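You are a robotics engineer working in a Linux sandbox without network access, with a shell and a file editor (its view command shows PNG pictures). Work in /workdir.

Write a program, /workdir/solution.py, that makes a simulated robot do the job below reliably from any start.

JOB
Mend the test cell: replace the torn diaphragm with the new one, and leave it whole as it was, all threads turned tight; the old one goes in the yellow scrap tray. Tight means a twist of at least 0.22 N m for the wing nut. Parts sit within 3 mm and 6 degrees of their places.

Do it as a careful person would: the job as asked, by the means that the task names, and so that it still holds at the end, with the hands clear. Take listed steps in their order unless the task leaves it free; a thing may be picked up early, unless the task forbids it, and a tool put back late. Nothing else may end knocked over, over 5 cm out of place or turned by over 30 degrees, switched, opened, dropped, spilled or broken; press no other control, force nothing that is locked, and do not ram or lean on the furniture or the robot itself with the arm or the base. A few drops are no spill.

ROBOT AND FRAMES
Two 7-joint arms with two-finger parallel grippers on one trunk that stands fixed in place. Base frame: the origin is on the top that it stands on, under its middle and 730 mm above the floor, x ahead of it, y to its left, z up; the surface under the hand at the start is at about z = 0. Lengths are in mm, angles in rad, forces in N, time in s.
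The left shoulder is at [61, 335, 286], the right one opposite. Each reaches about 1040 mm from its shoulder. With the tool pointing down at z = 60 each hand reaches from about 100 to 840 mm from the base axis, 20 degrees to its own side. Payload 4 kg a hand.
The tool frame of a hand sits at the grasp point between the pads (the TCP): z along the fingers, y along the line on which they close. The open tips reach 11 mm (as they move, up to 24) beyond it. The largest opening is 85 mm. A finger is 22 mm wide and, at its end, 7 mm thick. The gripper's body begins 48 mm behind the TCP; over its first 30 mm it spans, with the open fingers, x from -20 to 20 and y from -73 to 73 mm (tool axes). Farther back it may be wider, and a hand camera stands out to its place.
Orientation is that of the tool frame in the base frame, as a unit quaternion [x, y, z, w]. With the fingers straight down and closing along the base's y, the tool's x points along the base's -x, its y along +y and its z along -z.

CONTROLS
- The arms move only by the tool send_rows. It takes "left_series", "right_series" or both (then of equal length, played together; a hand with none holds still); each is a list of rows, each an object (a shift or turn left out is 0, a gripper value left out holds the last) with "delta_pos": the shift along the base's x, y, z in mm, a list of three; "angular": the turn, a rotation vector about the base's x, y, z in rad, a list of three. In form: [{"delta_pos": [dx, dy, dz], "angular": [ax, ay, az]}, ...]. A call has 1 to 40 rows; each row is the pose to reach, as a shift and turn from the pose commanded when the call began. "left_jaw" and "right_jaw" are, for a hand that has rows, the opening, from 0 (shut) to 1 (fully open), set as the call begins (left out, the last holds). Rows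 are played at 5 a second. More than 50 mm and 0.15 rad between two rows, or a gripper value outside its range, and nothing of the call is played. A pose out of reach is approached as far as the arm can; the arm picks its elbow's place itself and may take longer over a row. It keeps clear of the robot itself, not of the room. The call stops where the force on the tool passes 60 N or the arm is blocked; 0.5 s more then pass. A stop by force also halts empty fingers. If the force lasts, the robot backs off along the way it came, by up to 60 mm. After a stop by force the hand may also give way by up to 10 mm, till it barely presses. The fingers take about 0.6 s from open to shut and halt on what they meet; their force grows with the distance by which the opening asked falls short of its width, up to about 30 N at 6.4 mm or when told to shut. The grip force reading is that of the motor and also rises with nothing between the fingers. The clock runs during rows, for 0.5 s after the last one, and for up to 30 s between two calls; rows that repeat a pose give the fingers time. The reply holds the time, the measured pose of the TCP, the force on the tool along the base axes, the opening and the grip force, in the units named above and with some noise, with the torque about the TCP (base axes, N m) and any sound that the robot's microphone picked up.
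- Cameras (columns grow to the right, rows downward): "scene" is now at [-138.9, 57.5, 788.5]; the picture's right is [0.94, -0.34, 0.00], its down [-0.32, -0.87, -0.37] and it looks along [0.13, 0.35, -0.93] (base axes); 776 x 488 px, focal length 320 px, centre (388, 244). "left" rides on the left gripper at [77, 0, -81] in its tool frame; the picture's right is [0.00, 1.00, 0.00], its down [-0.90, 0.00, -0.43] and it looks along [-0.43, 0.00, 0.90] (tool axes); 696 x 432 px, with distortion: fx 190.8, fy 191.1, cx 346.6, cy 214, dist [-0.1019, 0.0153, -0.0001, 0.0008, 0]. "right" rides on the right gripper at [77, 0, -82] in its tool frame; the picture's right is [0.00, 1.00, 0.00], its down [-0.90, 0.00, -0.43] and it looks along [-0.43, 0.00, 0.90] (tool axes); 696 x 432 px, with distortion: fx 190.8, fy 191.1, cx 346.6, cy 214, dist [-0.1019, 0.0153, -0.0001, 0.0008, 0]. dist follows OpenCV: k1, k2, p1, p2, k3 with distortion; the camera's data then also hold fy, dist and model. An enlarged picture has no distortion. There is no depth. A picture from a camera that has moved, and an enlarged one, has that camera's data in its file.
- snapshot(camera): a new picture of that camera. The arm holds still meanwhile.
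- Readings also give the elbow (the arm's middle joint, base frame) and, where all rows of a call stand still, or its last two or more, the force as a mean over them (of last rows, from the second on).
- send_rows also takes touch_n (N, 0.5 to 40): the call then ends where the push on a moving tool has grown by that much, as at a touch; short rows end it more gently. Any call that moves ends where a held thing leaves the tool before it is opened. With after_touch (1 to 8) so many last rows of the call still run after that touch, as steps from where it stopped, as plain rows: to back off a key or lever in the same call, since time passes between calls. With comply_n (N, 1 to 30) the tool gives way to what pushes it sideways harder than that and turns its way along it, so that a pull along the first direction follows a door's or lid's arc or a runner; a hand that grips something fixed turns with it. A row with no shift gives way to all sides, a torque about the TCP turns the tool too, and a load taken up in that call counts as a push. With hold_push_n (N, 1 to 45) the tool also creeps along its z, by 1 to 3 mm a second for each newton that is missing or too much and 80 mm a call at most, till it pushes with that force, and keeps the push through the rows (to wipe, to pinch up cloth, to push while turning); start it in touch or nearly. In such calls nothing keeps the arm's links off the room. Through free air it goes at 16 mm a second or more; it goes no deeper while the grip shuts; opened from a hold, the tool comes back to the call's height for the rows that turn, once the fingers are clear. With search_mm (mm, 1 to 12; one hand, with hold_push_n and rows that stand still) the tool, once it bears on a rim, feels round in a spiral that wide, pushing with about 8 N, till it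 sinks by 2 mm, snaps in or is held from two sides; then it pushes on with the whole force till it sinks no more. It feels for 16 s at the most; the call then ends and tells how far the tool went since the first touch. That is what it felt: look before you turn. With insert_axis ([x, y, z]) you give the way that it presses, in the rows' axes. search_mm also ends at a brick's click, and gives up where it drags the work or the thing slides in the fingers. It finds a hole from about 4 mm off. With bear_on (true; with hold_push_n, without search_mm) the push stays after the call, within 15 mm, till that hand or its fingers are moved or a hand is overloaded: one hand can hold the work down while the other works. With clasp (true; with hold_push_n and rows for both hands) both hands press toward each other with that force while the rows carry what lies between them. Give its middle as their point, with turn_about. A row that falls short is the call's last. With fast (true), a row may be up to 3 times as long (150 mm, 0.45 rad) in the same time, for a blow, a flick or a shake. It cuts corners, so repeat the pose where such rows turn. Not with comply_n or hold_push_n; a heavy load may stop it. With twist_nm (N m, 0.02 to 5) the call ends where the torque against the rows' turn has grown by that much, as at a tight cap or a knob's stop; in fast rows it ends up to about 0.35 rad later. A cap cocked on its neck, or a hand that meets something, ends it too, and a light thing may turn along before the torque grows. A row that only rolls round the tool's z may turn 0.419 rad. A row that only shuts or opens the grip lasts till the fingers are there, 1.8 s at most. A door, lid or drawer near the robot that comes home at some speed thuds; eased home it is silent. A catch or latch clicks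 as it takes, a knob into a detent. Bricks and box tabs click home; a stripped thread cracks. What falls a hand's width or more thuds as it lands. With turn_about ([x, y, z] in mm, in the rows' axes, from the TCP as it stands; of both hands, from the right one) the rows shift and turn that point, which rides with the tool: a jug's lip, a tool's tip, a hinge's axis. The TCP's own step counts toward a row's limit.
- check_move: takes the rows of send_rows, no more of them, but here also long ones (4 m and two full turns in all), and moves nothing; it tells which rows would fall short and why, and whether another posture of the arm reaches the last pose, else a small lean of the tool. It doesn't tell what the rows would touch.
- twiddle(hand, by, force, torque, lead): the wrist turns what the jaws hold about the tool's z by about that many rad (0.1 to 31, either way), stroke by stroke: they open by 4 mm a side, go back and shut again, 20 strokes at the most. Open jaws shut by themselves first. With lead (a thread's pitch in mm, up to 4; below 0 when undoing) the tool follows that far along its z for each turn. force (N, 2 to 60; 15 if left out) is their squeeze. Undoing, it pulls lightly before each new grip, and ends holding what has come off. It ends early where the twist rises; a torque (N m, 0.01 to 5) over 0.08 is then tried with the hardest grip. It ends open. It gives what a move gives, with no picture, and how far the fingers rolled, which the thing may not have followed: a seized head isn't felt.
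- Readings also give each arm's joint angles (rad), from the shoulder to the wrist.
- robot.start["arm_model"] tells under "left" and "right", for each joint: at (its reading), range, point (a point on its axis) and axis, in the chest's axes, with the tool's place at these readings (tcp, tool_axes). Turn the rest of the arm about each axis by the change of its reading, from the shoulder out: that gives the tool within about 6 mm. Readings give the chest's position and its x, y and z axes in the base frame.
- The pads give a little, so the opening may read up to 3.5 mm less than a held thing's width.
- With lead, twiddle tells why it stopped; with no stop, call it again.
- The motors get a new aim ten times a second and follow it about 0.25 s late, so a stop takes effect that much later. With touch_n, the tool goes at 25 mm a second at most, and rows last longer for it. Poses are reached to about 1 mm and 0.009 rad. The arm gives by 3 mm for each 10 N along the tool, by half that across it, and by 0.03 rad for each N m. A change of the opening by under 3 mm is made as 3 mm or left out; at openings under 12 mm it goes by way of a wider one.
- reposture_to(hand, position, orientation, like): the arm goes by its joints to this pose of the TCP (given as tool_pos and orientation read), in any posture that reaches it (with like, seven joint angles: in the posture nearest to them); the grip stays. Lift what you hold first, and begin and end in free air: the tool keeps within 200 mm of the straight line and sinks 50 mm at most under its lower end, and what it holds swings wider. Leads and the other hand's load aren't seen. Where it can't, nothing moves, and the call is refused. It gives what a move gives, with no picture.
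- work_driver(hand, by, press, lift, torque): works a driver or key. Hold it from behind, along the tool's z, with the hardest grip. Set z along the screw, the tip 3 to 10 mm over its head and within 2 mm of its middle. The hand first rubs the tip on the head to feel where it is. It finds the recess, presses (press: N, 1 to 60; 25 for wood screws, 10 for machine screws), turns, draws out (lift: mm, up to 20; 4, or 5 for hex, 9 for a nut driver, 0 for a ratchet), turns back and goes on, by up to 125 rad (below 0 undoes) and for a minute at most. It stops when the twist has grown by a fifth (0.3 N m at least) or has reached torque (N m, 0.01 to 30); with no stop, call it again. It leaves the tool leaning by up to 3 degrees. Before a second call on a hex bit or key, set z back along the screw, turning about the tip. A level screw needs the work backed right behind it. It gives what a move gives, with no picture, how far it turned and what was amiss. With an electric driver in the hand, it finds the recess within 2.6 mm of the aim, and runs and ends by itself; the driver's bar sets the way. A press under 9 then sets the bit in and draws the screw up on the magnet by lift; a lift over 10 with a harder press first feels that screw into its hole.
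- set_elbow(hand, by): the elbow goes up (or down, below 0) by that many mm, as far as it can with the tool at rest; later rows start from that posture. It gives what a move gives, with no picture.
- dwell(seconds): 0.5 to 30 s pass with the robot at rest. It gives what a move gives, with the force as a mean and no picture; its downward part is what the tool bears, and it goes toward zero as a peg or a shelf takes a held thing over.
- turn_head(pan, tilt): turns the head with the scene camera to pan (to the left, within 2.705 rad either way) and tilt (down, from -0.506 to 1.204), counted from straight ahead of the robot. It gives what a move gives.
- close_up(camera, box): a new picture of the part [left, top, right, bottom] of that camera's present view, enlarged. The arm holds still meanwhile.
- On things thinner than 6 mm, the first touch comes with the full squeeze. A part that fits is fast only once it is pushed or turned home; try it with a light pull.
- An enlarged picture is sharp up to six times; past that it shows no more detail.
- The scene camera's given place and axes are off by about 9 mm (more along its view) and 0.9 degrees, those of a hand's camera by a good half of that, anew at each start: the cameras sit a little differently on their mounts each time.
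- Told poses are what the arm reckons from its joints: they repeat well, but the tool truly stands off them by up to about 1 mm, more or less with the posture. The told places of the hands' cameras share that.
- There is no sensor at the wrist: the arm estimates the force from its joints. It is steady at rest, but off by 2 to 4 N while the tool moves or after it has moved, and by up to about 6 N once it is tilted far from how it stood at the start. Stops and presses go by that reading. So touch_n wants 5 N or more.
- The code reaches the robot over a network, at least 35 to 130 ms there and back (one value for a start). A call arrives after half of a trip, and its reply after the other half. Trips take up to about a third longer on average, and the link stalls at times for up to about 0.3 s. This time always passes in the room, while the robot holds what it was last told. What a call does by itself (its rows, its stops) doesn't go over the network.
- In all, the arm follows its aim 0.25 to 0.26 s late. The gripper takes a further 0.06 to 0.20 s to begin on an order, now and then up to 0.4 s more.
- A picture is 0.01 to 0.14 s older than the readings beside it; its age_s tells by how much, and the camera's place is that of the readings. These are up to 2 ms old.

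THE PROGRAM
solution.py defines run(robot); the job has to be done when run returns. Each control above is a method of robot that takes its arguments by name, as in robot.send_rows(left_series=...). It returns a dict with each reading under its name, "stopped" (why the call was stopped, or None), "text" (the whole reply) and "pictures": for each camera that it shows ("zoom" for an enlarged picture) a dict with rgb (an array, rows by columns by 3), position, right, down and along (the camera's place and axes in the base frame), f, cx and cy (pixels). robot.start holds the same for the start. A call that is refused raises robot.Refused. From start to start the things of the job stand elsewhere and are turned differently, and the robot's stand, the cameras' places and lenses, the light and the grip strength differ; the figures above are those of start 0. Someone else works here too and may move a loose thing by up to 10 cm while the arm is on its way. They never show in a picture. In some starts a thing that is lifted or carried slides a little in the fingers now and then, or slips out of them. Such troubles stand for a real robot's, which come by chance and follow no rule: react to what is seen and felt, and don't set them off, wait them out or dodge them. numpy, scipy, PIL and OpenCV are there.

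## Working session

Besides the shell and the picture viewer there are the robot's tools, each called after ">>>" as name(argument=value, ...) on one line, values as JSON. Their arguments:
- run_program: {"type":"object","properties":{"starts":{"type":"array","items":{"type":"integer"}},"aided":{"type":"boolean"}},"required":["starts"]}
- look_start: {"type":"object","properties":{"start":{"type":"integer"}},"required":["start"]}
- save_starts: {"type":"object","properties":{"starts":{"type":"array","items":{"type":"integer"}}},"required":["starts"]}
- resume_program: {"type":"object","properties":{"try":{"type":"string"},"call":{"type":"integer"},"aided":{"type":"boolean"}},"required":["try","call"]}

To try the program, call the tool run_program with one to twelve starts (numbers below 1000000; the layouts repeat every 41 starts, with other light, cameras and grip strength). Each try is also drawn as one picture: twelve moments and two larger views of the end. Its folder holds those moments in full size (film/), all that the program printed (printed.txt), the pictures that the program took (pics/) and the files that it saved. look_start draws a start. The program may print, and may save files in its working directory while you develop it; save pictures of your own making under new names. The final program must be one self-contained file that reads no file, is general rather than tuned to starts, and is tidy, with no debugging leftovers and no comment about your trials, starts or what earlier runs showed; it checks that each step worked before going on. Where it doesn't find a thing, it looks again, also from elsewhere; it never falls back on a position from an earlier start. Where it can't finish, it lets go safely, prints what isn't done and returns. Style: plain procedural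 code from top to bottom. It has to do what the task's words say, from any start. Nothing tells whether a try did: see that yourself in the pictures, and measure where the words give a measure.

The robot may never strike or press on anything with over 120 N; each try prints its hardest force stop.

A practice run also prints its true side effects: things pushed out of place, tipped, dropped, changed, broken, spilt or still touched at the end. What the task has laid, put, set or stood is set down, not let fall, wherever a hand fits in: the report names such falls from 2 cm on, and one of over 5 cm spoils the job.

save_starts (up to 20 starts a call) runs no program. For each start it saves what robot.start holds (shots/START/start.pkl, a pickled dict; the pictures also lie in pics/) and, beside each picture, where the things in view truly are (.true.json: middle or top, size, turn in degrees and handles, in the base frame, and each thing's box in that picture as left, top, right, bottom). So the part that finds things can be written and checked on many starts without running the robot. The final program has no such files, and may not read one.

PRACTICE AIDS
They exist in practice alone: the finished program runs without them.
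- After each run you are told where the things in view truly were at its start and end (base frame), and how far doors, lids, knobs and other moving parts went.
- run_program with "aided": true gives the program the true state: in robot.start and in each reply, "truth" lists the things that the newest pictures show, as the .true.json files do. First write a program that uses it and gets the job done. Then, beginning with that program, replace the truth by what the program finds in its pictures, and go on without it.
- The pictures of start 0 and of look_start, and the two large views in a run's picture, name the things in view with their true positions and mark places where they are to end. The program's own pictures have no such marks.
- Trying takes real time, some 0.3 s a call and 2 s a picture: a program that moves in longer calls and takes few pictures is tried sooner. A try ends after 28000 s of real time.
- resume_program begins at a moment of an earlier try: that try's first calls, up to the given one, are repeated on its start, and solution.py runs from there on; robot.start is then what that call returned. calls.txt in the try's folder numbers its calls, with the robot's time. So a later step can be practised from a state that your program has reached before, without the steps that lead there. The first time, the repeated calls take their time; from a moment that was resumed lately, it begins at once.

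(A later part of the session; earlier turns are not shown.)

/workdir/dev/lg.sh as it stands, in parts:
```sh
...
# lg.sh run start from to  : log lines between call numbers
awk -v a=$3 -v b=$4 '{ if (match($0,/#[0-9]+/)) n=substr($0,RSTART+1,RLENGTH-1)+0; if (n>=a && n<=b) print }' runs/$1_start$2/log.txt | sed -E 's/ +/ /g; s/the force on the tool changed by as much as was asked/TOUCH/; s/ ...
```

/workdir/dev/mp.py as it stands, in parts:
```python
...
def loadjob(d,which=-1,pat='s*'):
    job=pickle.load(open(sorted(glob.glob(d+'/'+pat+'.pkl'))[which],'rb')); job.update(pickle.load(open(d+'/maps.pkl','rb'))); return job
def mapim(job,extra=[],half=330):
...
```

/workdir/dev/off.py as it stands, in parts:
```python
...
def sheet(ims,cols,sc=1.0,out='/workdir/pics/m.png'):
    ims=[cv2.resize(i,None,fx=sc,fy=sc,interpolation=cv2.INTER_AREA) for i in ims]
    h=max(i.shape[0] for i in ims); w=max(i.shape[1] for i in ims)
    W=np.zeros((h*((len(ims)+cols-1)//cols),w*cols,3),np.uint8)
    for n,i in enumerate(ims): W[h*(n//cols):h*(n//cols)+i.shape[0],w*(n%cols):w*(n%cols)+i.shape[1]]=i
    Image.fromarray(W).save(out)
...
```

>>> run_program(starts=[17,20,27,28,29,30,31,32,33,34,37,38], aided=true)

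```text
start 17: the program ran to its end; ended at 1153 s after 652 calls; force stops 0; side effects: none; picture: runs/027_start17/film.png
truly, at the start (base frame, mm): new diaphragm middle [287.0, 210.0, 10.0], turned 18.0 degrees; clamp ring middle [156.0, 226.0, 46.0], turned -135.0 degrees; cell cover middle [156.0, 226.0, 72.0], turned -135.0 degrees; wing nut middle [204.0, 274.0, 75.0], turned -135.0 degrees; wing nut middle [107.0, 178.0, 75.0], turned -135.0 degrees; yellow scrap tray top [322.0, 350.0, 4.0], turned -135.0 degrees; leaflet middle [336.0, 6.0, 133.0], turned -127.0 degrees; air hose middle [459.0, 587.0, 3.0]; hose plug middle [542.0, 638.0, 8.0], turned -32.0 degrees; hose plug middle [511.0, 669.0, 8.0], turned 103.0 degrees; air hose middle [388.0, 657.0, 3.0]; hose plug middle [471.0, 708.0, 8.0], turned -19.0 degrees; scrap tray middle [322.0, 350.0, 14.0], turned -135.0 degrees; hose plug middle [440.0, 740.0, 8.0], turned 122.0 degrees
truly, at the end (base frame, mm): new diaphragm middle [156.0, 227.0, 45.0], turned 33.0 degrees; cell cover middle [155.0, 226.0, 72.0], turned -135.0 degrees; wing nut middle [204.0, 274.0, 75.0], turned -23.0 degrees; wing nut middle [107.0, 178.0, 75.0], turned 41.0 degrees; torn diaphragm middle [314.0, 320.0, 14.0], turned 180.0 degrees; yellow scrap tray top [322.0, 350.0, 4.0], turned -135.0 degrees; leaflet middle [336.0, 6.0, 133.0], turned -127.0 degrees; scrap tray middle [322.0, 350.0, 14.0], turned -135.0 degrees; stud cap middle [-172.0, -42.0, 12.0], turned -133.0 degrees; stud cap middle [-219.0, 4.0, 12.0], turned -125.0 degrees; cable grommet middle [-265.0, 51.0, 15.0], turned -127.0 degrees; hose plug middle [440.0, 740.0, 8.0], turned 122.0 degrees; air hose middle [388.0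, 657.0, 3.0]
The test cell is mended and the torn diaphragm lies in the tray.

start 20: the program ran to its end; ended at 1198 s after 677 calls; force stops 0; side effects: none; picture: runs/027_start20/film.png
truly, at the start (base frame, mm): new diaphragm middle [8.0, 208.0, 10.0], turned 115.0 degrees; clamp ring middle [156.0, 156.0, 46.0], turned -135.0 degrees; cell cover middle [156.0, 156.0, 72.0], turned -135.0 degrees; wing nut middle [204.0, 204.0, 75.0], turned -135.0 degrees; wing nut middle [107.0, 107.0, 75.0], turned -135.0 degrees; yellow scrap tray top [322.0, 279.0, 4.0], turned -135.0 degrees; leaflet middle [350.0, 15.0, 133.0], turned -129.0 degrees; air hose middle [459.0, 516.0, 3.0]; air hose middle [388.0, 586.0, 3.0]; hose plug middle [542.0, 567.0, 8.0], turned -32.0 degrees; hose plug middle [511.0, 598.0, 8.0], turned 103.0 degrees; hose plug middle [471.0, 638.0, 8.0], turned -19.0 degrees; scrap tray middle [322.0, 279.0, 14.0], turned -135.0 degrees; hose plug middle [440.0, 669.0, 8.0], turned 122.0 degrees
truly, at the end (base frame, mm): cell cover middle [156.0, 156.0, 72.0], turned -135.0 degrees; wing nut middle [204.0, 204.0, 75.0], turned 147.0 degrees; wing nut middle [107.0, 107.0, 75.0], turned 32.0 degrees; torn diaphragm middle [323.0, 280.0, 14.0], turned -150.0 degrees; yellow scrap tray top [322.0, 279.0, 4.0], turned -135.0 degrees; leaflet middle [350.0, 15.0, 133.0], turned -129.0 degrees; scrap tray middle [322.0, 279.0, 14.0], turned -135.0 degrees; blanking plug middle [-126.0, -160.0, 12.0], turned -146.0 degrees; hose plug middle [440.0, 669.0, 8.0], turned 122.0 degrees; air hose middle [388.0, 586.0, 3.0]; hose plug middle [471.0, 638.0, 8.0], turned -19.0 degrees; cable grommet middle [-265.0,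 -20.0, 15.0], turned -127.0 degrees
The spring has slipped out of the fingers.
The test cell is mended and the torn diaphragm lies in the tray.

start 27: the program ran to its end; ended at 1357 s after 816 calls; force stops 0; side effects: none; picture: runs/027_start27/film.png
truly, at the start (base frame, mm): new diaphragm middle [22.0, 121.0, 10.0], turned 68.0 degrees; clamp ring middle [156.0, 226.0, 46.0], turned -135.0 degrees; cell cover middle [156.0, 226.0, 72.0], turned -135.0 degrees; wing nut middle [204.0, 274.0, 75.0], turned -135.0 degrees; wing nut middle [107.0, 178.0, 75.0], turned -135.0 degrees; yellow scrap tray top [283.0, 332.0, 4.0], turned 137.0 degrees; leaflet middle [445.0, 119.0, 133.0], turned -141.0 degrees; air hose middle [459.0, 587.0, 3.0]; air hose middle [388.0, 657.0, 3.0]; hose plug middle [511.0, 669.0, 8.0], turned 103.0 degrees; hose plug middle [471.0, 708.0, 8.0], turned -19.0 degrees; hose plug middle [542.0, 638.0, 8.0], turned -32.0 degrees; hose plug middle [440.0, 740.0, 8.0], turned 122.0 degrees; scrap tray middle [283.0, 332.0, 14.0], turned 137.0 degrees
truly, at the end (base frame, mm): cell cover middle [156.0, 226.0, 72.0], turned -135.0 degrees; wing nut middle [204.0, 274.0, 75.0], turned -24.0 degrees; wing nut middle [107.0, 178.0, 75.0], turned 44.0 degrees; torn diaphragm middle [283.0, 333.0, 14.0], turned -147.0 degrees; yellow scrap tray top [283.0, 333.0, 4.0], turned 137.0 degrees; scrap tray middle [283.0, 333.0, 14.0], turned 137.0 degrees; leaflet middle [445.0, 119.0, 133.0], turned -141.0 degrees; stud cap middle [-172.0, -42.0, 12.0], turned -133.0 degrees; blanking plug middle [-126.0, -89.0, 12.0], turned -146.0 degrees; cable grommet middle [-265.0, 51.0, 15.0], turned -127.0 degrees
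The cover has slipped out of the fingers.
The test cell is mended and the torn diaphragm lies in the tray.

start 28: the program ran to its end; ended at 1163 s after 666 calls; force stops 0; side effects: none; picture: runs/027_start28/film.png
truly, at the start (base frame, mm): new diaphragm middle [65.0, 145.0, 10.0], turned -120.0 degrees; clamp ring middle [226.0, 226.0, 46.0], turned -135.0 degrees; cell cover middle [226.0, 226.0, 72.0], turned -135.0 degrees; wing nut middle [274.0, 274.0, 75.0], turned -135.0 degrees; wing nut middle [178.0, 178.0, 75.0], turned -135.0 degrees; yellow scrap tray top [392.0, 350.0, 4.0], turned -135.0 degrees; leaflet middle [488.0, 94.0, 133.0], turned -140.0 degrees; scrap tray middle [392.0, 350.0, 14.0], turned -135.0 degrees; air hose middle [530.0, 587.0, 3.0]; air hose middle [459.0, 657.0, 3.0]; hose plug middle [612.0, 638.0, 8.0], turned -32.0 degrees; hose plug middle [581.0, 669.0, 8.0], turned 103.0 degrees; hose plug middle [542.0, 708.0, 8.0], turned -19.0 degrees; hose plug middle [511.0, 740.0, 8.0], turned 122.0 degrees
truly, at the end (base frame, mm): cell cover middle [226.0, 226.0, 72.0], turned -135.0 degrees; wing nut middle [274.0, 274.0, 75.0], turned -38.0 degrees; wing nut middle [178.0, 178.0, 75.0], turned 41.0 degrees; torn diaphragm middle [390.0, 336.0, 14.0], turned -120.0 degrees; yellow scrap tray top [393.0, 350.0, 4.0], turned -135.0 degrees; leaflet middle [488.0, 94.0, 133.0], turned -140.0 degrees; scrap tray middle [393.0, 350.0, 14.0], turned -135.0 degrees; stud cap middle [-102.0, -42.0, 12.0], turned -133.0 degrees; blanking plug middle [-55.0, -89.0, 12.0], turned -146.0 degrees; stud cap middle [-148.0, 4.0, 12.0], turned -125.0 degrees; cable grommet middle [-194.0, 51.0, 15.0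], turned -127.0 degrees
The test cell is mended and the torn diaphragm lies in the tray.

start 29: the program ran to its end; ended at 1225 s after 680 calls; force stops 0; side effects: none; picture: runs/027_start29/film.png
truly, at the start (base frame, mm): new diaphragm middle [31.0, 178.0, 10.0], turned 30.0 degrees; clamp ring middle [156.0, 156.0, 46.0], turned -135.0 degrees; cell cover middle [156.0, 156.0, 72.0], turned -135.0 degrees; wing nut middle [204.0, 204.0, 75.0], turned -135.0 degrees; wing nut middle [107.0, 107.0, 75.0], turned -135.0 degrees; yellow scrap tray top [322.0, 279.0, 4.0], turned -135.0 degrees; leaflet middle [367.0, 38.0, 133.0], turned -128.0 degrees; air hose middle [459.0, 516.0, 3.0]; air hose middle [388.0, 586.0, 3.0]; hose plug middle [542.0, 567.0, 8.0], turned -32.0 degrees; hose plug middle [511.0, 598.0, 8.0], turned 103.0 degrees; hose plug middle [471.0, 638.0, 8.0], turned -19.0 degrees; scrap tray middle [322.0, 279.0, 14.0], turned -135.0 degrees; hose plug middle [440.0, 669.0, 8.0], turned 122.0 degrees
truly, at the end (base frame, mm): cell cover middle [155.0, 156.0, 72.0], turned -135.0 degrees; wing nut middle [204.0, 204.0, 75.0], turned -167.0 degrees; wing nut middle [107.0, 107.0, 75.0], turned 11.0 degrees; torn diaphragm middle [324.0, 280.0, 14.0], turned -157.0 degrees; yellow scrap tray top [322.0, 280.0, 4.0], turned -135.0 degrees; leaflet middle [367.0, 38.0, 133.0], turned -128.0 degrees; scrap tray middle [322.0, 280.0, 14.0], turned -135.0 degrees; blanking plug middle [-126.0, -160.0, 12.0], turned -146.0 degrees; hose plug middle [440.0, 669.0, 8.0], turned 122.0 degrees
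The clamp ring has slipped out of the fingers.
The spring has slipped out of the fingers.
The test cell is mended and the torn diaphragm lies in the tray.

start 30: the program ran to its end; ended at 629 s after 670 calls; force stops 0; side effects: none; picture: runs/027_start30/film.png
truly, at the start (base frame, mm): new diaphragm middle [65.0, 213.0, 10.0], turned 64.0 degrees; clamp ring middle [156.0, 156.0, 46.0], turned -135.0 degrees; cell cover middle [156.0, 156.0, 72.0], turned -135.0 degrees; wing nut middle [204.0, 204.0, 75.0], turned -135.0 degrees; wing nut middle [107.0, 107.0, 75.0], turned -135.0 degrees; yellow scrap tray top [322.0, 279.0, 4.0], turned -135.0 degrees; leaflet middle [385.0, -4.0, 133.0], turned -143.0 degrees; air hose middle [459.0, 516.0, 3.0]; air hose middle [388.0, 586.0, 3.0]; hose plug middle [511.0, 598.0, 8.0], turned 103.0 degrees; hose plug middle [471.0, 638.0, 8.0], turned -19.0 degrees; hose plug middle [542.0, 567.0, 8.0], turned -32.0 degrees; scrap tray middle [322.0, 279.0, 14.0], turned -135.0 degrees; hose plug middle [440.0, 669.0, 8.0], turned 122.0 degrees
truly, at the end (base frame, mm): new diaphragm middle [65.0, 213.0, 10.0], turned 64.0 degrees; clamp ring middle [258.0, 124.0, 7.0], turned -150.0 degrees; piston middle [40.0, 153.0, 14.0], turned -118.0 degrees; spring middle [396.0, 220.0, 15.0], turned -31.0 degrees; spring cap middle [145.0, 45.0, 8.0], turned 135.0 degrees; cell cover middle [-29.0, 170.0, 19.0], turned -90.0 degrees; wing nut middle [205.0, 297.0, 14.0], turned 45.0 degrees; wing nut middle [319.0, 163.0, 14.0], turned 45.0 degrees; torn diaphragm middle [323.0, 280.0, 14.0], turned -150.0 degrees; yellow scrap tray top [322.0, 279.0, 4.0], turned -135.0 degrees; scrap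 tray middle [322.0, 279.0, 14.0], turned -135.0 degrees; leaflet middle [385.0, -4.0, 133.0], turned -143.0 degrees; hose plug middle [440.0, 669.0, 8.0], turned 122.0 degrees; stud cap middle [-172.0, -113.0, 12.0], turned -133.0 degrees; hose plug middle [471.0, 638.0, 8.0], turned -19.0 degrees; air hose middle [388.0, 586.0, 3.0]
Stopped: the new diaphragm was not found within reach. Not done: fit the new diaphragm; put the cell together; tighten the wing nuts.

start 31: the program ran to its end; ended at 1170 s after 667 calls; force stops 0; side effects: none; picture: runs/027_start31/film.png
truly, at the start (base frame, mm): new diaphragm middle [50.0, 101.0, 10.0], turned -8.0 degrees; clamp ring middle [226.0, 226.0, 46.0], turned -135.0 degrees; cell cover middle [226.0, 226.0, 72.0], turned -135.0 degrees; wing nut middle [274.0, 274.0, 75.0], turned -135.0 degrees; wing nut middle [178.0, 178.0, 75.0], turned -135.0 degrees; yellow scrap tray top [392.0, 350.0, 4.0], turned -135.0 degrees; leaflet middle [448.0, 49.0, 133.0], turned -133.0 degrees; scrap tray middle [392.0, 350.0, 14.0], turned -135.0 degrees; air hose middle [530.0, 587.0, 3.0]; air hose middle [459.0, 657.0, 3.0]; hose plug middle [581.0, 669.0, 8.0], turned 103.0 degrees; hose plug middle [612.0, 638.0, 8.0], turned -32.0 degrees; hose plug middle [542.0, 708.0, 8.0], turned -19.0 degrees; hose plug middle [511.0, 740.0, 8.0], turned 122.0 degrees
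truly, at the end (base frame, mm): new diaphragm middle [227.0, 226.0, 45.0], turned -23.0 degrees; cell cover middle [226.0, 226.0, 72.0], turned -135.0 degrees; wing nut middle [274.0, 274.0, 75.0], turned -38.0 degrees; wing nut middle [178.0, 178.0, 75.0], turned 40.0 degrees; yellow scrap tray top [392.0, 350.0, 4.0], turned -135.0 degrees; leaflet middle [448.0, 49.0, 133.0], turned -133.0 degrees; scrap tray middle [392.0, 350.0, 14.0], turned -135.0 degrees; stud cap middle [-102.0, -42.0, 12.0], turned -133.0 degrees; blanking plug middle [-55.0, -89.0, 12.0], turned -146.0 degrees; stud cap middle [-148.0, 4.0, 12.0], turned -125.0 degrees; cable grommet middle [-194.0, 51.0, 15.0], turned -127.0 degrees
The test cell is mended and the torn diaphragm lies in the tray.

start 32: the program ran to its end; ended at 1143 s after 648 calls; force stops 0; side effects: none; picture: runs/027_start32/film.png
truly, at the start (base frame, mm): new diaphragm middle [77.0, 87.0, 10.0], turned -133.0 degrees; clamp ring middle [226.0, 226.0, 46.0], turned -135.0 degrees; cell cover middle [226.0, 226.0, 72.0], turned -135.0 degrees; wing nut middle [274.0, 274.0, 75.0], turned -135.0 degrees; wing nut middle [178.0, 178.0, 75.0], turned -135.0 degrees; yellow scrap tray top [392.0, 350.0, 4.0], turned -135.0 degrees; leaflet middle [474.0, 74.0, 133.0], turned -134.0 degrees; air hose middle [530.0, 587.0, 3.0]; scrap tray middle [392.0, 350.0, 14.0], turned -135.0 degrees; air hose middle [459.0, 657.0, 3.0]; hose plug middle [612.0, 638.0, 8.0], turned -32.0 degrees; hose plug middle [581.0, 669.0, 8.0], turned 103.0 degrees; hose plug middle [542.0, 708.0, 8.0], turned -19.0 degrees; hose plug middle [511.0, 740.0, 8.0], turned 122.0 degrees
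truly, at the end (base frame, mm): cell cover middle [226.0, 226.0, 72.0], turned -135.0 degrees; wing nut middle [274.0, 274.0, 75.0], turned -17.0 degrees; wing nut middle [178.0, 178.0, 75.0], turned 30.0 degrees; torn diaphragm middle [375.0, 333.0, 14.0], turned -149.0 degrees; yellow scrap tray top [393.0, 350.0, 4.0], turned -135.0 degrees; leaflet middle [474.0, 74.0, 133.0], turned -134.0 degrees; scrap tray middle [393.0, 350.0, 14.0], turned -135.0 degrees; stud cap middle [-102.0, -42.0, 12.0], turned -133.0 degrees; blanking plug middle [-55.0, -89.0, 12.0], turned -146.0 degrees; stud cap middle [-148.0, 4.0, 12.0], turned -125.0 degrees
The test cell is mended and the torn diaphragm lies in the tray.

start 33: the program ran to its end; ended at 1128 s after 650 calls; force stops 0; side effects: none; picture: runs/027_start33/film.png
truly, at the start (base frame, mm): new diaphragm middle [129.0, 70.0, 10.0], turned 105.0 degrees; clamp ring middle [226.0, 226.0, 46.0], turned -135.0 degrees; cell cover middle [226.0, 226.0, 72.0], turned -135.0 degrees; wing nut middle [274.0, 274.0, 75.0], turned -135.0 degrees; wing nut middle [178.0, 178.0, 75.0], turned -135.0 degrees; yellow scrap tray top [392.0, 350.0, 4.0], turned -135.0 degrees; leaflet middle [498.0, 79.0, 133.0], turned -133.0 degrees; scrap tray middle [392.0, 350.0, 14.0], turned -135.0 degrees; air hose middle [530.0, 587.0, 3.0]; air hose middle [459.0, 657.0, 3.0]; hose plug middle [581.0, 669.0, 8.0], turned 103.0 degrees; hose plug middle [542.0, 708.0, 8.0], turned -19.0 degrees; hose plug middle [612.0, 638.0, 8.0], turned -32.0 degrees; hose plug middle [511.0, 740.0, 8.0], turned 122.0 degrees
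truly, at the end (base frame, mm): new diaphragm middle [227.0, 226.0, 45.0], turned 106.0 degrees; cell cover middle [226.0, 226.0, 72.0], turned -135.0 degrees; wing nut middle [274.0, 274.0, 75.0], turned -24.0 degrees; wing nut middle [178.0, 178.0, 75.0], turned 46.0 degrees; torn diaphragm middle [384.0, 341.0, 14.0], turned -119.0 degrees; yellow scrap tray top [393.0, 350.0, 4.0], turned -135.0 degrees; scrap tray middle [393.0, 350.0, 14.0], turned -135.0 degrees; leaflet middle [498.0, 79.0, 133.0], turned -133.0 degrees; stud cap middle [-102.0, -42.0, 12.0], turned -133.0 degrees; blanking plug middle [-55.0, -89.0, 12.0], turned -146.0 degrees; cable grommet middle [-194.0, 51.0, 15.0], turned -127.0 degrees
The test cell is mended and the torn diaphragm lies in the tray.

start 34: the program ran to its end; ended at 1226 s after 700 calls; force stops 0; side effects: none; picture: runs/027_start34/film.png
truly, at the start (base frame, mm): new diaphragm middle [46.0, 217.0, 10.0], turned 61.0 degrees; clamp ring middle [226.0, 226.0, 46.0], turned -135.0 degrees; cell cover middle [226.0, 226.0, 72.0], turned -135.0 degrees; wing nut middle [274.0, 274.0, 75.0], turned -135.0 degrees; wing nut middle [178.0, 178.0, 75.0], turned -135.0 degrees; yellow scrap tray top [392.0, 350.0, 4.0], turned -135.0 degrees; leaflet middle [462.0, 131.0, 133.0], turned -134.0 degrees; air hose middle [530.0, 587.0, 3.0]; air hose middle [459.0, 657.0, 3.0]; hose plug middle [581.0, 669.0, 8.0], turned 103.0 degrees; hose plug middle [612.0, 638.0, 8.0], turned -32.0 degrees; hose plug middle [542.0, 708.0, 8.0], turned -19.0 degrees; scrap tray middle [392.0, 350.0, 14.0], turned -135.0 degrees; hose plug middle [511.0, 740.0, 8.0], turned 122.0 degrees
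truly, at the end (base frame, mm): cell cover middle [226.0, 226.0, 72.0], turned -135.0 degrees; wing nut middle [274.0, 274.0, 75.0], turned -22.0 degrees; wing nut middle [178.0, 178.0, 75.0], turned 42.0 degrees; torn diaphragm middle [391.0, 336.0, 14.0], turned -120.0 degrees; yellow scrap tray top [393.0, 350.0, 4.0], turned -135.0 degrees; leaflet middle [462.0, 131.0, 133.0], turned -134.0 degrees; scrap tray middle [393.0, 350.0, 14.0], turned -135.0 degrees; stud cap middle [-102.0, -42.0, 12.0], turned -133.0 degrees; blanking plug middle [-55.0, -89.0, 12.0], turned -146.0 degrees; cable grommet middle [-194.0, 51.0, 15.0], turned -127.0 degrees
The test cell is mended and the torn diaphragm lies in the tray.

start 37: the program ran to its end; ended at 1204 s after 649 calls; force stops 0; side effects: none; picture: runs/027_start37/film.png
truly, at the start (base frame, mm): new diaphragm middle [33.0, 161.0, 10.0], turned -173.0 degrees; clamp ring middle [156.0, 156.0, 46.0], turned -135.0 degrees; cell cover middle [156.0, 156.0, 72.0], turned -135.0 degrees; wing nut middle [204.0, 204.0, 75.0], turned -135.0 degrees; wing nut middle [107.0, 107.0, 75.0], turned -135.0 degrees; yellow scrap tray top [322.0, 279.0, 4.0], turned -135.0 degrees; leaflet middle [401.0, 6.0, 133.0], turned -138.0 degrees; air hose middle [459.0, 516.0, 3.0]; scrap tray middle [322.0, 279.0, 14.0], turned -135.0 degrees; air hose middle [388.0, 586.0, 3.0]; hose plug middle [542.0, 567.0, 8.0], turned -32.0 degrees; hose plug middle [511.0, 598.0, 8.0], turned 103.0 degrees; hose plug middle [471.0, 638.0, 8.0], turned -19.0 degrees; hose plug middle [440.0, 669.0, 8.0], turned 122.0 degrees
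truly, at the end (base frame, mm): cell cover middle [155.0, 155.0, 72.0], turned -135.0 degrees; wing nut middle [204.0, 204.0, 75.0], turned -168.0 degrees; wing nut middle [107.0, 107.0, 75.0], turned 15.0 degrees; torn diaphragm middle [324.0, 280.0, 14.0], turned -151.0 degrees; yellow scrap tray top [322.0, 280.0, 4.0], turned -135.0 degrees; leaflet middle [401.0, 6.0, 133.0], turned -138.0 degrees; scrap tray middle [322.0, 280.0, 14.0], turned -135.0 degrees; stud cap middle [-172.0, -113.0, 12.0], turned -133.0 degrees; blanking plug middle [-126.0, -160.0, 12.0], turned -146.0 degrees; hose plug middle [440.0, 669.0, 8.0], turned 122.0 degrees; hose plug middle [471.0, 638.0, 8.0], turned -19.0 degrees; air hose middle [388.0, 586.0, 3.0]; cable grommet middle [-265.0, -20.0, 15.0], turned -127.0 degrees
The test cell is mended and the torn diaphragm lies in the tray.

start 38: the program ran to its end; ended at 1260 s after 722 calls; force stops 0; side effects: none; picture: runs/027_start38/film.png
truly, at the start (base frame, mm): new diaphragm middle [43.0, 216.0, 10.0], turned 87.0 degrees; clamp ring middle [156.0, 226.0, 46.0], turned -135.0 degrees; cell cover middle [156.0, 226.0, 72.0], turned -135.0 degrees; wing nut middle [204.0, 274.0, 75.0], turned -135.0 degrees; wing nut middle [107.0, 178.0, 75.0], turned -135.0 degrees; yellow scrap tray top [322.0, 350.0, 4.0], turned -135.0 degrees; leaflet middle [351.0, 22.0, 133.0], turned -125.0 degrees; air hose middle [459.0, 587.0, 3.0]; air hose middle [388.0, 657.0, 3.0]; hose plug middle [511.0, 669.0, 8.0], turned 103.0 degrees; hose plug middle [471.0, 708.0, 8.0], turned -19.0 degrees; hose plug middle [542.0, 638.0, 8.0], turned -32.0 degrees; hose plug middle [440.0, 740.0, 8.0],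 turned 122.0 degrees; scrap tray middle [322.0, 350.0, 14.0], turned -135.0 degrees
truly, at the end (base frame, mm): new diaphragm middle [156.0, 227.0, 45.0], turned -3.0 degrees; cell cover middle [155.0, 226.0, 72.0], turned -135.0 degrees; wing nut middle [204.0, 274.0, 75.0], turned -51.0 degrees; wing nut middle [107.0, 178.0, 75.0], turned 50.0 degrees; torn diaphragm middle [316.0, 321.0, 14.0], turned 180.0 degrees; yellow scrap tray top [322.0, 350.0, 4.0], turned -135.0 degrees; leaflet middle [351.0, 22.0, 133.0], turned -125.0 degrees; scrap tray middle [322.0, 350.0, 14.0], turned -135.0 degrees; stud cap middle [-172.0, -42.0, 12.0], turned -133.0 degrees; stud cap middle [-219.0, 4.0, 12.0], turned -125.0 degrees; cable grommet middle [-265.0, 51.0, 15.0], turned -127.0 degrees
The spring has slipped out of the fingers.
The test cell is mended and the torn diaphragm lies in the tray.
```

```bash
cd /workdir; grep -c leant runs/027_*/log.txt | tr '\n' ' '; echo; n=$(grep -n "> carry \['new" runs/027_start30/log.txt | cut -d: -f1); sed -n "$n,+45p" runs/027_start30/log.txt | sed 's/  */ /g; s/array//g' | cut -c1-250; grep "allot_parking" runs/027_start30/log.txt | tail -1 | cut -c1-600
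python3 - <<'E'
exec(open('/workdir/dev/mp.py').read().split('if __name__')[0])
job=loadjob('/workdir/runs/027_start30')
sheet([mapim(job)],1,1)
E
```

```text
runs/027_start17/log.txt:0 runs/027_start20/log.txt:0 runs/027_start27/log.txt:0 runs/027_start28/log.txt:0 runs/027_start29/log.txt:0 runs/027_start30/log.txt:0 runs/027_start31/log.txt:0 runs/027_start32/log.txt:0 runs/027_start33/log.txt:0 runs/027_start34/log.txt:0 runs/027_start37/log.txt:0 runs/027_start38/log.txt:0 
 > carry ['new diaphragm', 'seat'] #343
 > pick ['new diaphragm', 'seat'] #343
 #344 CHK 14 [ 63.17 208.75 117.19] az30 lean8 right hand would fall short: row 5, 11, 12, 13, 14 (row 5: the arm would meet the other arm; short by 9.0 mm and 0.0 rad; no clear posture reaches the last pose from here; it does with the tool turned by
 #345 CHK 14 [ 62.92 209.35 117.19] az15 lean8 right hand would fall short: row 12 (row 12: the arm would meet the other arm; short by 6.0 mm and 0.0 rad; another posture of the arm reaches the last pose)
 #346 CHK 15 [ 67.51 208.75 117.19] az150 lean8 right hand would fall short: row 6, 7, 8, 9, 10, 12, 13, 14 (row 6: the arm would meet the other arm; short by 29.0 mm and 0.192 rad; another posture of the arm reaches the last pose)
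 < plan_taking ['new diaphragm'] #348 (([ 67.76, 212.86, 32.08, 2.88, 0.14]), ([153.57, 153.73, 68.08, 0.79, 0.14])) checks 5 cpu 0.1
 #349 send1 t589 [322.4 279.8 116.8] az30.3 F [-0.5, -2.2, 0.1] Tz -0.11 o 35.3 e489 j3 -0.47 j7 -0.82 
 #350 send11 t592 [204.8 228.2 117.1] az103.3 F [0.0, -1.1, 0.3] Tz 0.03 o 35.3 e551 j3 -0.78 j7 0.06 
 #351 send11 t594 [100.7 205. 116.8] az150.9 F [-1.6, -0.5, -0.3] Tz -0.03 o 35.3 e539 j3 -1.00 j7 0.62 
 #352 CHK 5 [ 36.26 172.83 240. ] az54 lean0 right hand would fall short: row 1, 2, 3, 4, 5 (row 1: the arm would meet the other arm; short by 32.0 mm and 0.0 rad; another posture of the arm reaches the last pose)
 #353 CHK 5 [ 15.58 218.35 240. ] az-6 lean0 right hand would fall short: row 1, 2, 3, 4, 5 (row 1: the arm would meet the other arm; short by 32.0 mm and 0.0 rad; no clear posture reaches the last pose from here; it does with the tool turned by [0.2
 #354 CHK 2 [ 86.03 167.98 240. ] az114 lean0 right hand would fall short: row 1, 2 (row 1: the arm would meet the other arm; short by 32.0 mm and 0.0 rad; another posture of the arm reaches the last pose)
 #355 CHK 4 [ -0.67 170.8 240. ] az59 lean0 right hand would fall short: row 1, 2 (row 1: the arm would meet the other arm; short by 32.0 mm and 0.0 rad; another posture of the arm reaches the last pose)
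 #356 CHK 7 [-24.64 214.68 240. ] az-1 lean0 right hand would fall short: row 1, 2 (row 1: the arm would meet the other arm; short by 32.0 mm and 0.0 rad; another posture of the arm reaches the last pose)
 #357 CHK 3 [ 49.31 169.63 240. ] az119 lean0 right hand would fall short: row 1 (row 1: the arm would meet the other arm; short by 32.0 mm and 0.0 rad; another posture of the arm reaches the last pose)
 #358 CHK 4 [ 36.23 132.85 240. ] az54 lean0 right hand would fall short: row 1, 2 (row 1: the arm would meet the other arm; short by 32.0 mm and 0.0 rad; another posture of the arm reaches the last pose)
 #359 CHK 5 [ 15.58 178.39 240. ] az-6 lean0 right hand would fall short: row 1, 2, 3, 4, 5 (row 1: the arm would meet the other arm; short by 32.0 mm and 0.0 rad; another posture of the arm reaches the last pose)
 #360 CHK 2 [ 85.99 127.97 240. ] az114 lean0 right hand would fall short: row 1 (row 1: the arm would meet the other arm; short by 32.0 mm and 0.0 rad; another posture of the arm reaches the last pose)
 #361 CHK 2 [ 86.06 208. 240. ] az114 lean0 right hand would fall short: row 1, 2 (row 1: the arm would meet the other arm; short by 32.0 mm and 0.0 rad; no clear posture reaches the last pose from here; it does with the tool turned by [0.087, 0.244,
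 #362 CHK 4 [ 73.36 175.07 240. ] az50 lean0 right hand would fall short: row 1, 2, 3, 4 (row 1: the arm would meet the other arm; short by 32.0 mm and 0.0 rad; another posture of the arm reaches the last pose)
 #363 CHK 3 [122.63 166.59 240. ] az110 lean0 right hand would fall short: row 1, 2 (row 1: the arm would meet the other arm; short by 32.0 mm and 0.0 rad; another posture of the arm reaches the last pose)
 #364 CHK 4 [ -0.46 130.67 240. ] az59 lean0 right hand would fall short: row 1 (row 1: the arm would meet the other arm; short by 32.0 mm and 0.0 rad; another posture of the arm reaches the last pose)
 #365 CHK 7 [-24.65 174.43 240. ] az-1 lean0 right hand would fall short: row 1, 2 (row 1: the arm would meet the other arm; short by 32.0 mm and 0.0 rad; another posture of the arm reaches the last pose)
 #366 CHK 2 [ 49.54 129.75 240. ] az119 lean0 right hand would fall short: row 1 (row 1: the arm would meet the other arm; short by 32.0 mm and 0.0 rad; another posture of the arm reaches the last pose)
 #367 CHK 4 [ -0.86 210.92 240. ] az58 lean0 right hand would fall short: row 1, 2, 4 (row 1: the arm would meet the other arm; short by 32.0 mm and 0.0 rad; no clear posture reaches the last pose from here; it does with the tool turned by [0.262, 0.
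 #368 CHK 3 [ 49.12 209.52 240. ] az118 lean0 right hand would fall short: row 1, 2, 3 (row 1: the arm would meet the other arm; short by 32.0 mm and 0.0 rad; another posture of the arm reaches the last pose)
 #369 CHK 4 [ 73.11 135.28 240. ] az50 lean0 right hand would fall short: row 1, 2 (row 1: the arm would meet the other arm; short by 32.0 mm and 0.0 rad; another posture of the arm reaches the last pose)
 #370 CHK 7 [ 56.12 182.31 240. ] az-10 lean0 right hand would fall short: row 1, 2, 3, 4, 5, 6, 7 (row 1: the arm would meet the other arm; short by 32.0 mm and 0.0 rad; another posture of the arm reaches the last pose)
 #371 CHK 3 [122.32 126.48 240. ] az110 lean0 right hand would fall short: row 1 (row 1: the arm would meet the other arm; short by 32.0 mm and 0.0 rad; another posture of the arm reaches the last pose)
 #372 CHK 3 [122.9 206.69 240. ] az111 lean0 right hand would fall short: row 1, 2, 3 (row 1: the arm would meet the other arm; short by 32.0 mm and 0.0 rad; no clear posture reaches the last pose from here; it does with the tool turned by [0.105, 0.
 #373 CHK 4 [-37.5 169.03 240. ] az63 lean0 right hand would fall short: row 1 (row 1: the arm would meet the other arm; short by 32.0 mm and 0.0 rad; another posture of the arm reaches the last pose)
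 #374 CHK 5 [-64.6 211.04 240. ] az3 lean0 right hand would fall short: row 1, 2 (row 1: the arm would meet the other arm; short by 32.0 mm and 0.0 rad; another posture of the arm reaches the last pose)
 #375 CHK 3 [ 12.44 171.49 240. ] az123 lean0 right hand would fall short: row 1 (row 1: the arm would meet the other arm; short by 32.0 mm and 0.0 rad; another posture of the arm reaches the last pose)
 #376 CHK 4 [ 36.19 92.88 240. ] az54 lean0 right hand would fall short: row 1 (row 1: the arm would meet the other arm; short by 32.0 mm and 0.0 rad; another posture of the arm reaches the last pose)
 #377 CHK 7 [ 15.59 138.44 240. ] az-6 lean0 right hand would fall short: row 1, 2, 3, 4, 5, 6, 7 (row 1: the arm would meet the other arm; short by 32.0 mm and 0.0 rad; another posture of the arm reaches the last pose)
 #378 CHK 2 [ 85.95 87.95 240. ] az114 lean0 right hand would fall short: row 1 (row 1: the arm would meet the other arm; short by 32.0 mm and 0.0 rad; another posture of the arm reaches the last pose)
 #379 CHK 4 [110.66 177.49 240. ] az46 lean0 right hand would fall short: row 1, 2, 3, 4 (row 1: the arm would meet the other arm; short by 32.0 mm and 0.0 rad; another posture of the arm reaches the last pose)
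 #380 CHK 3 [159.19 165.46 240. ] az106 lean0 right hand would fall short: row 1 (row 1: the arm would meet the other arm; short by 32.0 mm and 0.0 rad; another posture of the arm reaches the last pose)
 #381 CHK 5 [-37.02 128.78 240. ] az63 lean0 right hand would fall short: row 1 (row 1: the arm would meet the other arm; short by 32.0 mm and 0.0 rad; another posture of the arm reaches the last pose)
 #382 CHK 5 [-64.57 170.51 240. ] az3 lean0 right hand would fall short: row 1, 2 (row 1: the arm would meet the other arm; short by 32.0 mm and 0.0 rad; another posture of the arm reaches the last pose)
 #383 CHK 4 [ 12.89 131.78 240. ] az123 lean0 right hand would fall short: row 1 (row 1: the arm would meet the other arm; short by 32.0 mm and 0.0 rad; another posture of the arm reaches the last pose)
 #384 CHK 4 [-37.91 209.24 240. ] az62 lean0 right hand would fall short: row 1 (row 1: the arm would meet the other arm; short by 32.0 mm and 0.0 rad; another posture of the arm reaches the last pose)
 #385 CHK 5 [-64.62 251.51 240. ] az2 lean0 right hand would fall short: row 1, 2 (row 1: the arm would meet the other arm; short by 32.0 mm and 0.0 rad; another posture of the arm reaches the last pose)
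 #386 CHK 3 [ 12.05 211.24 240. ] az122 lean0 right hand would fall short: row 1 (row 1: the arm would meet the other arm; short by 32.0 mm and 0.0 rad; another posture of the arm reaches the last pose)
 #387 CHK 4 [ -0.2 90.52 240. ] az59 lean0 right hand would fall short: row 1 (row 1: the arm would meet the other arm; short by 32.0 mm and 0.0 rad; another posture of the arm reaches the last pose)
 #388 CHK 7 [-24.65 134.14 240. ] az-1 lean0 right hand would fall short: row 1, 2 (row 1: the arm would meet the other arm; short by 32.0 mm and 0.0 rad; another posture of the arm reaches the last pose)
 < allot_parking [] #61 False {'cover': (array([-29., 169.]), 0), 'clamp ring': (array([258., 124.]), 0), 'second wing nut': (array([205., 297.]), 0), 'first wing nut': (array([318., 163.]), 0), 'piston': (array([ 39., 152.]), 0), 'spring': (array([396., 219.]), 0), 'spring cap': (array([145.,  46.]), 0)} MISSING [] checks 22 cpu 4.9
```

View /workdir/pics/m.png

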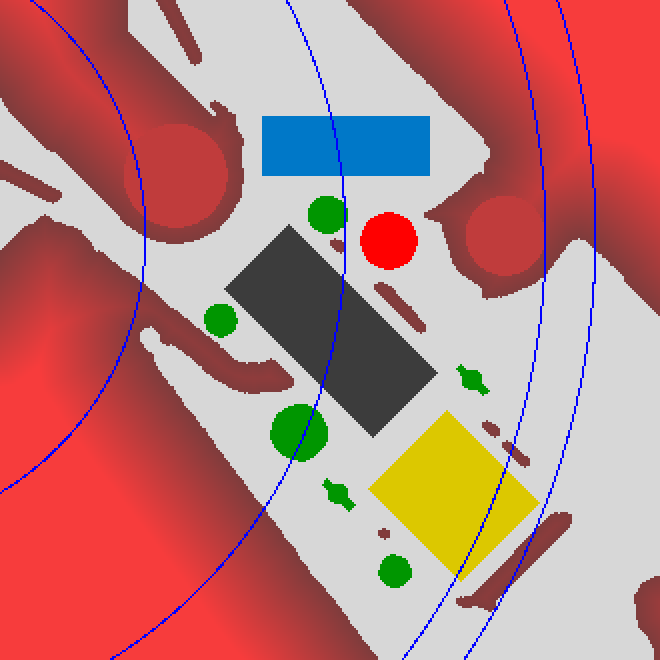

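```bash
cd /workdir; for s in 20 27 29 38; do echo "=== $s"; grep -B7 -A0 "has slipped" runs/027_start$s/log.txt | grep -v "^--$\|> \|plan_taking" | sed 's/  */ /g; s/array//g; s/stopped in row/ST/; s/the commanded.*//' | cut -c1-175; grep -A14 "has slipped" runs/027_start$s/log.txt | grep TRUTH | grep -v "plug\|bung\|stud cap\|hose\|grommet" | sed 's/  */ /g'; done
```

```text
=== 20
 < pick ['spring', 'parking'] #267 True checks 2 cpu 2.6
 #269 send11 t507 [149.2 50.6 118. ] az-29.9 F [-0.7, -0.8, -2.3] Tz 0.1 o 32.1 e660 j3 -0.34 j7 -2.08 
 < measure_sag [] #270 False spring in hand [ 0.07 -0. 35.7 ] err [ 0.22 -0.31 0.3 ] yaw -113.7 true 150.0 tilt 1/0.7 checks 0 cpu 0.1
 #271 send2 t508 [148.3 49.8 54.8] az-29.8 F [0.1, -0.7, -1.9] Tz -0.15 o 31.5 e631 j3 -0.28 j7 -2.16 
 #272 send2 t509 [149.3 49.1 54. ] az-29.8 F [-0.8, 0.5, 0.5] Tz -0.06 o 0.0 e631 j3 -0.28 j7 -2.16 {'touch_n': 12} ST 1 (right hand): the held thing left the tool; 
 PRINT The spring has slipped out of the fingers.
 #277 TRUTH spring [148.0, 48.0, 15.0] yaw 151.0 tilt 0
=== 27
 < locate ['cover'] #467 0.58 q [0.58, 0.58, 0.33] at [-49.3 178.89 -0. ] err [ 0.7 0.89 -0. ] yaw 44.9 true -135.0 tilt 0/0.0 checks 0 cpu 1.0
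 #468 send2 t728 [-48.5 179.1 69.5] az60.3 F [-0.1, -1.2, 1.2] Tz 0.04 o 65.2 e572 j3 -0.52 j7 -1.11 
 #469 send3 t729 [-49.7 178.4 58.1] az59.7 F [-0.2, -0.3, 0.5] Tz -0.01 o 65.2 e567 j3 -0.51 j7 -1.13 {'touch_n': 12} 
 #470 send4 t731 [-48.9 179.1 39.1] az59.7 F [-0.4, -0.4, 1.6] Tz -0.02 o 65.2 e558 j3 -0.49 j7 -1.14 {'touch_n': 12} 
 #471 send3 t732 [-49.2 179.2 39.4] az59.7 F [-0.2, -0.3, 1.8] Tz 0.12 o 43.2 e558 j3 -0.49 j7 -1.14 
 < note_grip ['cover'] #472 False in hand [-0.39 0. 39.4 ] n272 checks 0 cpu 0.1
 #473 send3 t734 [-49.2 179.2 138.1] az59.7 F [0.2, 0.5, -0.8] Tz 0.07 o 22.8 e600 j3 -0.57 j7 -1.08 heard: thud ST 3 (right hand): the held thing left the tool; 
 PRINT The cover has slipped out of the fingers.
 #479 TRUTH cell cover [-61.0, 190.0, 19.0] yaw -127.0 tilt 0
=== 29
 < locate ['clamp ring'] #368 0.64 q [0.64, 0.18, 0.29] at [250.1 124.86 0. ] err [ 0.1 -0.14 0. ] yaw 165.4 true -15.0 tilt 0/0.0 checks 0 cpu 0.8
 #369 send2 t632 [249.8 124.7 56.4] az165.3 F [3.0, -0.6, 1.1] Tz 0.23 o 72.3 e519 j3 -0.99 j7 0.96 
 #370 send3 t633 [249.9 125.1 46.4] az164.8 F [2.0, -0.8, 1.1] Tz 0.1 o 72.3 e514 j3 -0.97 j7 0.94 {'touch_n': 12} 
 #371 send5 t635 [250.7 125.4 25.8] az164.8 F [1.8, -0.6, 0.1] Tz 0.22 o 72.3 e503 j3 -0.95 j7 0.93 {'touch_n': 12} 
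 #372 send3 t636 [250.5 125.4 25.9] az165.1 F [0.6, -0.8, -0.7] Tz 0.27 o 56.1 e502 j3 -0.95 j7 0.94 
 < note_grip ['clamp ring'] #373 False in hand [ 0.09 0. 25.9 ] n434 checks 0 cpu 0.2
 #374 send2 t638 [250.9 125.4 108.6] az165.2 F [1.5, 1.2, 1.8] Tz -0.04 o 0.7 e543 j3 -1.06 j7 1.02 ST 2 (right hand): the held thing left the tool; 
 PRINT The clamp ring has slipped out of the fingers.
 < locate ['spring'] #431 0.57 q [0.56, 0.56, 0.57] at [-35.89 219.35 -0. ] err [-0.89 0.35 -0. ] yaw -62.4 true 180.0 tilt 0/0.0 checks 0 cpu 1.5
 #432 send2 t723 [-36.8 219.6 65.7] az0.1 F [0.5, -0.1, 1.3] Tz 0.02 o 50.2 e563 j3 -0.29 j7 -1.95 
 #433 send3 t724 [-35.9 219.4 54.9] az0.1 F [1.2, 0.2, 3.0] Tz 0.16 o 50.2 e558 j3 -0.28 j7 -1.95 {'touch_n': 12} 
 #434 send4 t726 [-35.5 219.7 36.2] az-0.5 F [1.9, 0.5, 1.2] Tz 0.04 o 50.2 e548 j3 -0.28 j7 -1.95 {'touch_n': 12} 
 #435 send3 t728 [-35.5 219.6 36.3] az-0.5 F [2.0, 0.5, 1.0] Tz 0.02 o 32.0 e548 j3 -0.28 j7 -1.95 
 < note_grip ['spring'] #436 False in hand [-0.24 -0. 36.3 ] n418 checks 0 cpu 0.1
 #437 send2 t729 [-35.5 219.4 117.6] az-0.3 F [2.2, -0.3, 0.8] Tz 0.13 o 0.0 e586 j3 -0.30 j7 -1.92 ST 2 (right hand): the held thing left the tool; 
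 PRINT The spring has slipped out of the fingers.
 #441 TRUTH spring [-21.0, 222.0, 15.0] yaw 179.0 tilt 0
=== 38
 < locate ['spring'] #423 0.59 q [0.59, 0.59, 0.58] at [214.42 351.13 -0. ] err [-0.58 0.13 -0. ] yaw -50.4 true 164.0 tilt 0/0.0 checks 0 cpu 2.3
 #424 send2 t683 [211.8 351.1 67.6] az15.2 F [-1.9, -0.2, 0.1] Tz -0.02 o 49.7 e466 j3 -0.22 j7 -1.27 
 #425 send3 t684 [212.1 350.1 55.5] az15.3 F [-0.7, -0.6, 0.6] Tz 0.01 o 49.7 e462 j3 -0.22 j7 -1.28 {'touch_n': 12} 
 #426 send4 t686 [211.9 350.6 36.6] az15.3 F [-2.6, -0.2, 0.0] Tz 0.15 o 49.7 e453 j3 -0.21 j7 -1.28 {'touch_n': 12} 
 #427 send3 t687 [211.9 350.3 37.1] az15.3 F [-1.2, 0.5, 0.9] Tz 0.06 o 32.0 e453 j3 -0.21 j7 -1.28 
 < note_grip ['spring'] #428 False in hand [-2.54 0. 37.11] n328 checks 0 cpu 0.2
 #429 send2 t689 [211. 351. 122.6] az15.3 F [0.2, -0.1, -0.8] Tz -0.13 o 0.0 e483 j3 -0.24 j7 -1.25 ST 2 (right hand): the held thing left the tool; 
 PRINT The spring has slipped out of the fingers.
 #433 TRUTH spring [230.0, 321.0, 19.0] yaw 119.0 tilt 162
```

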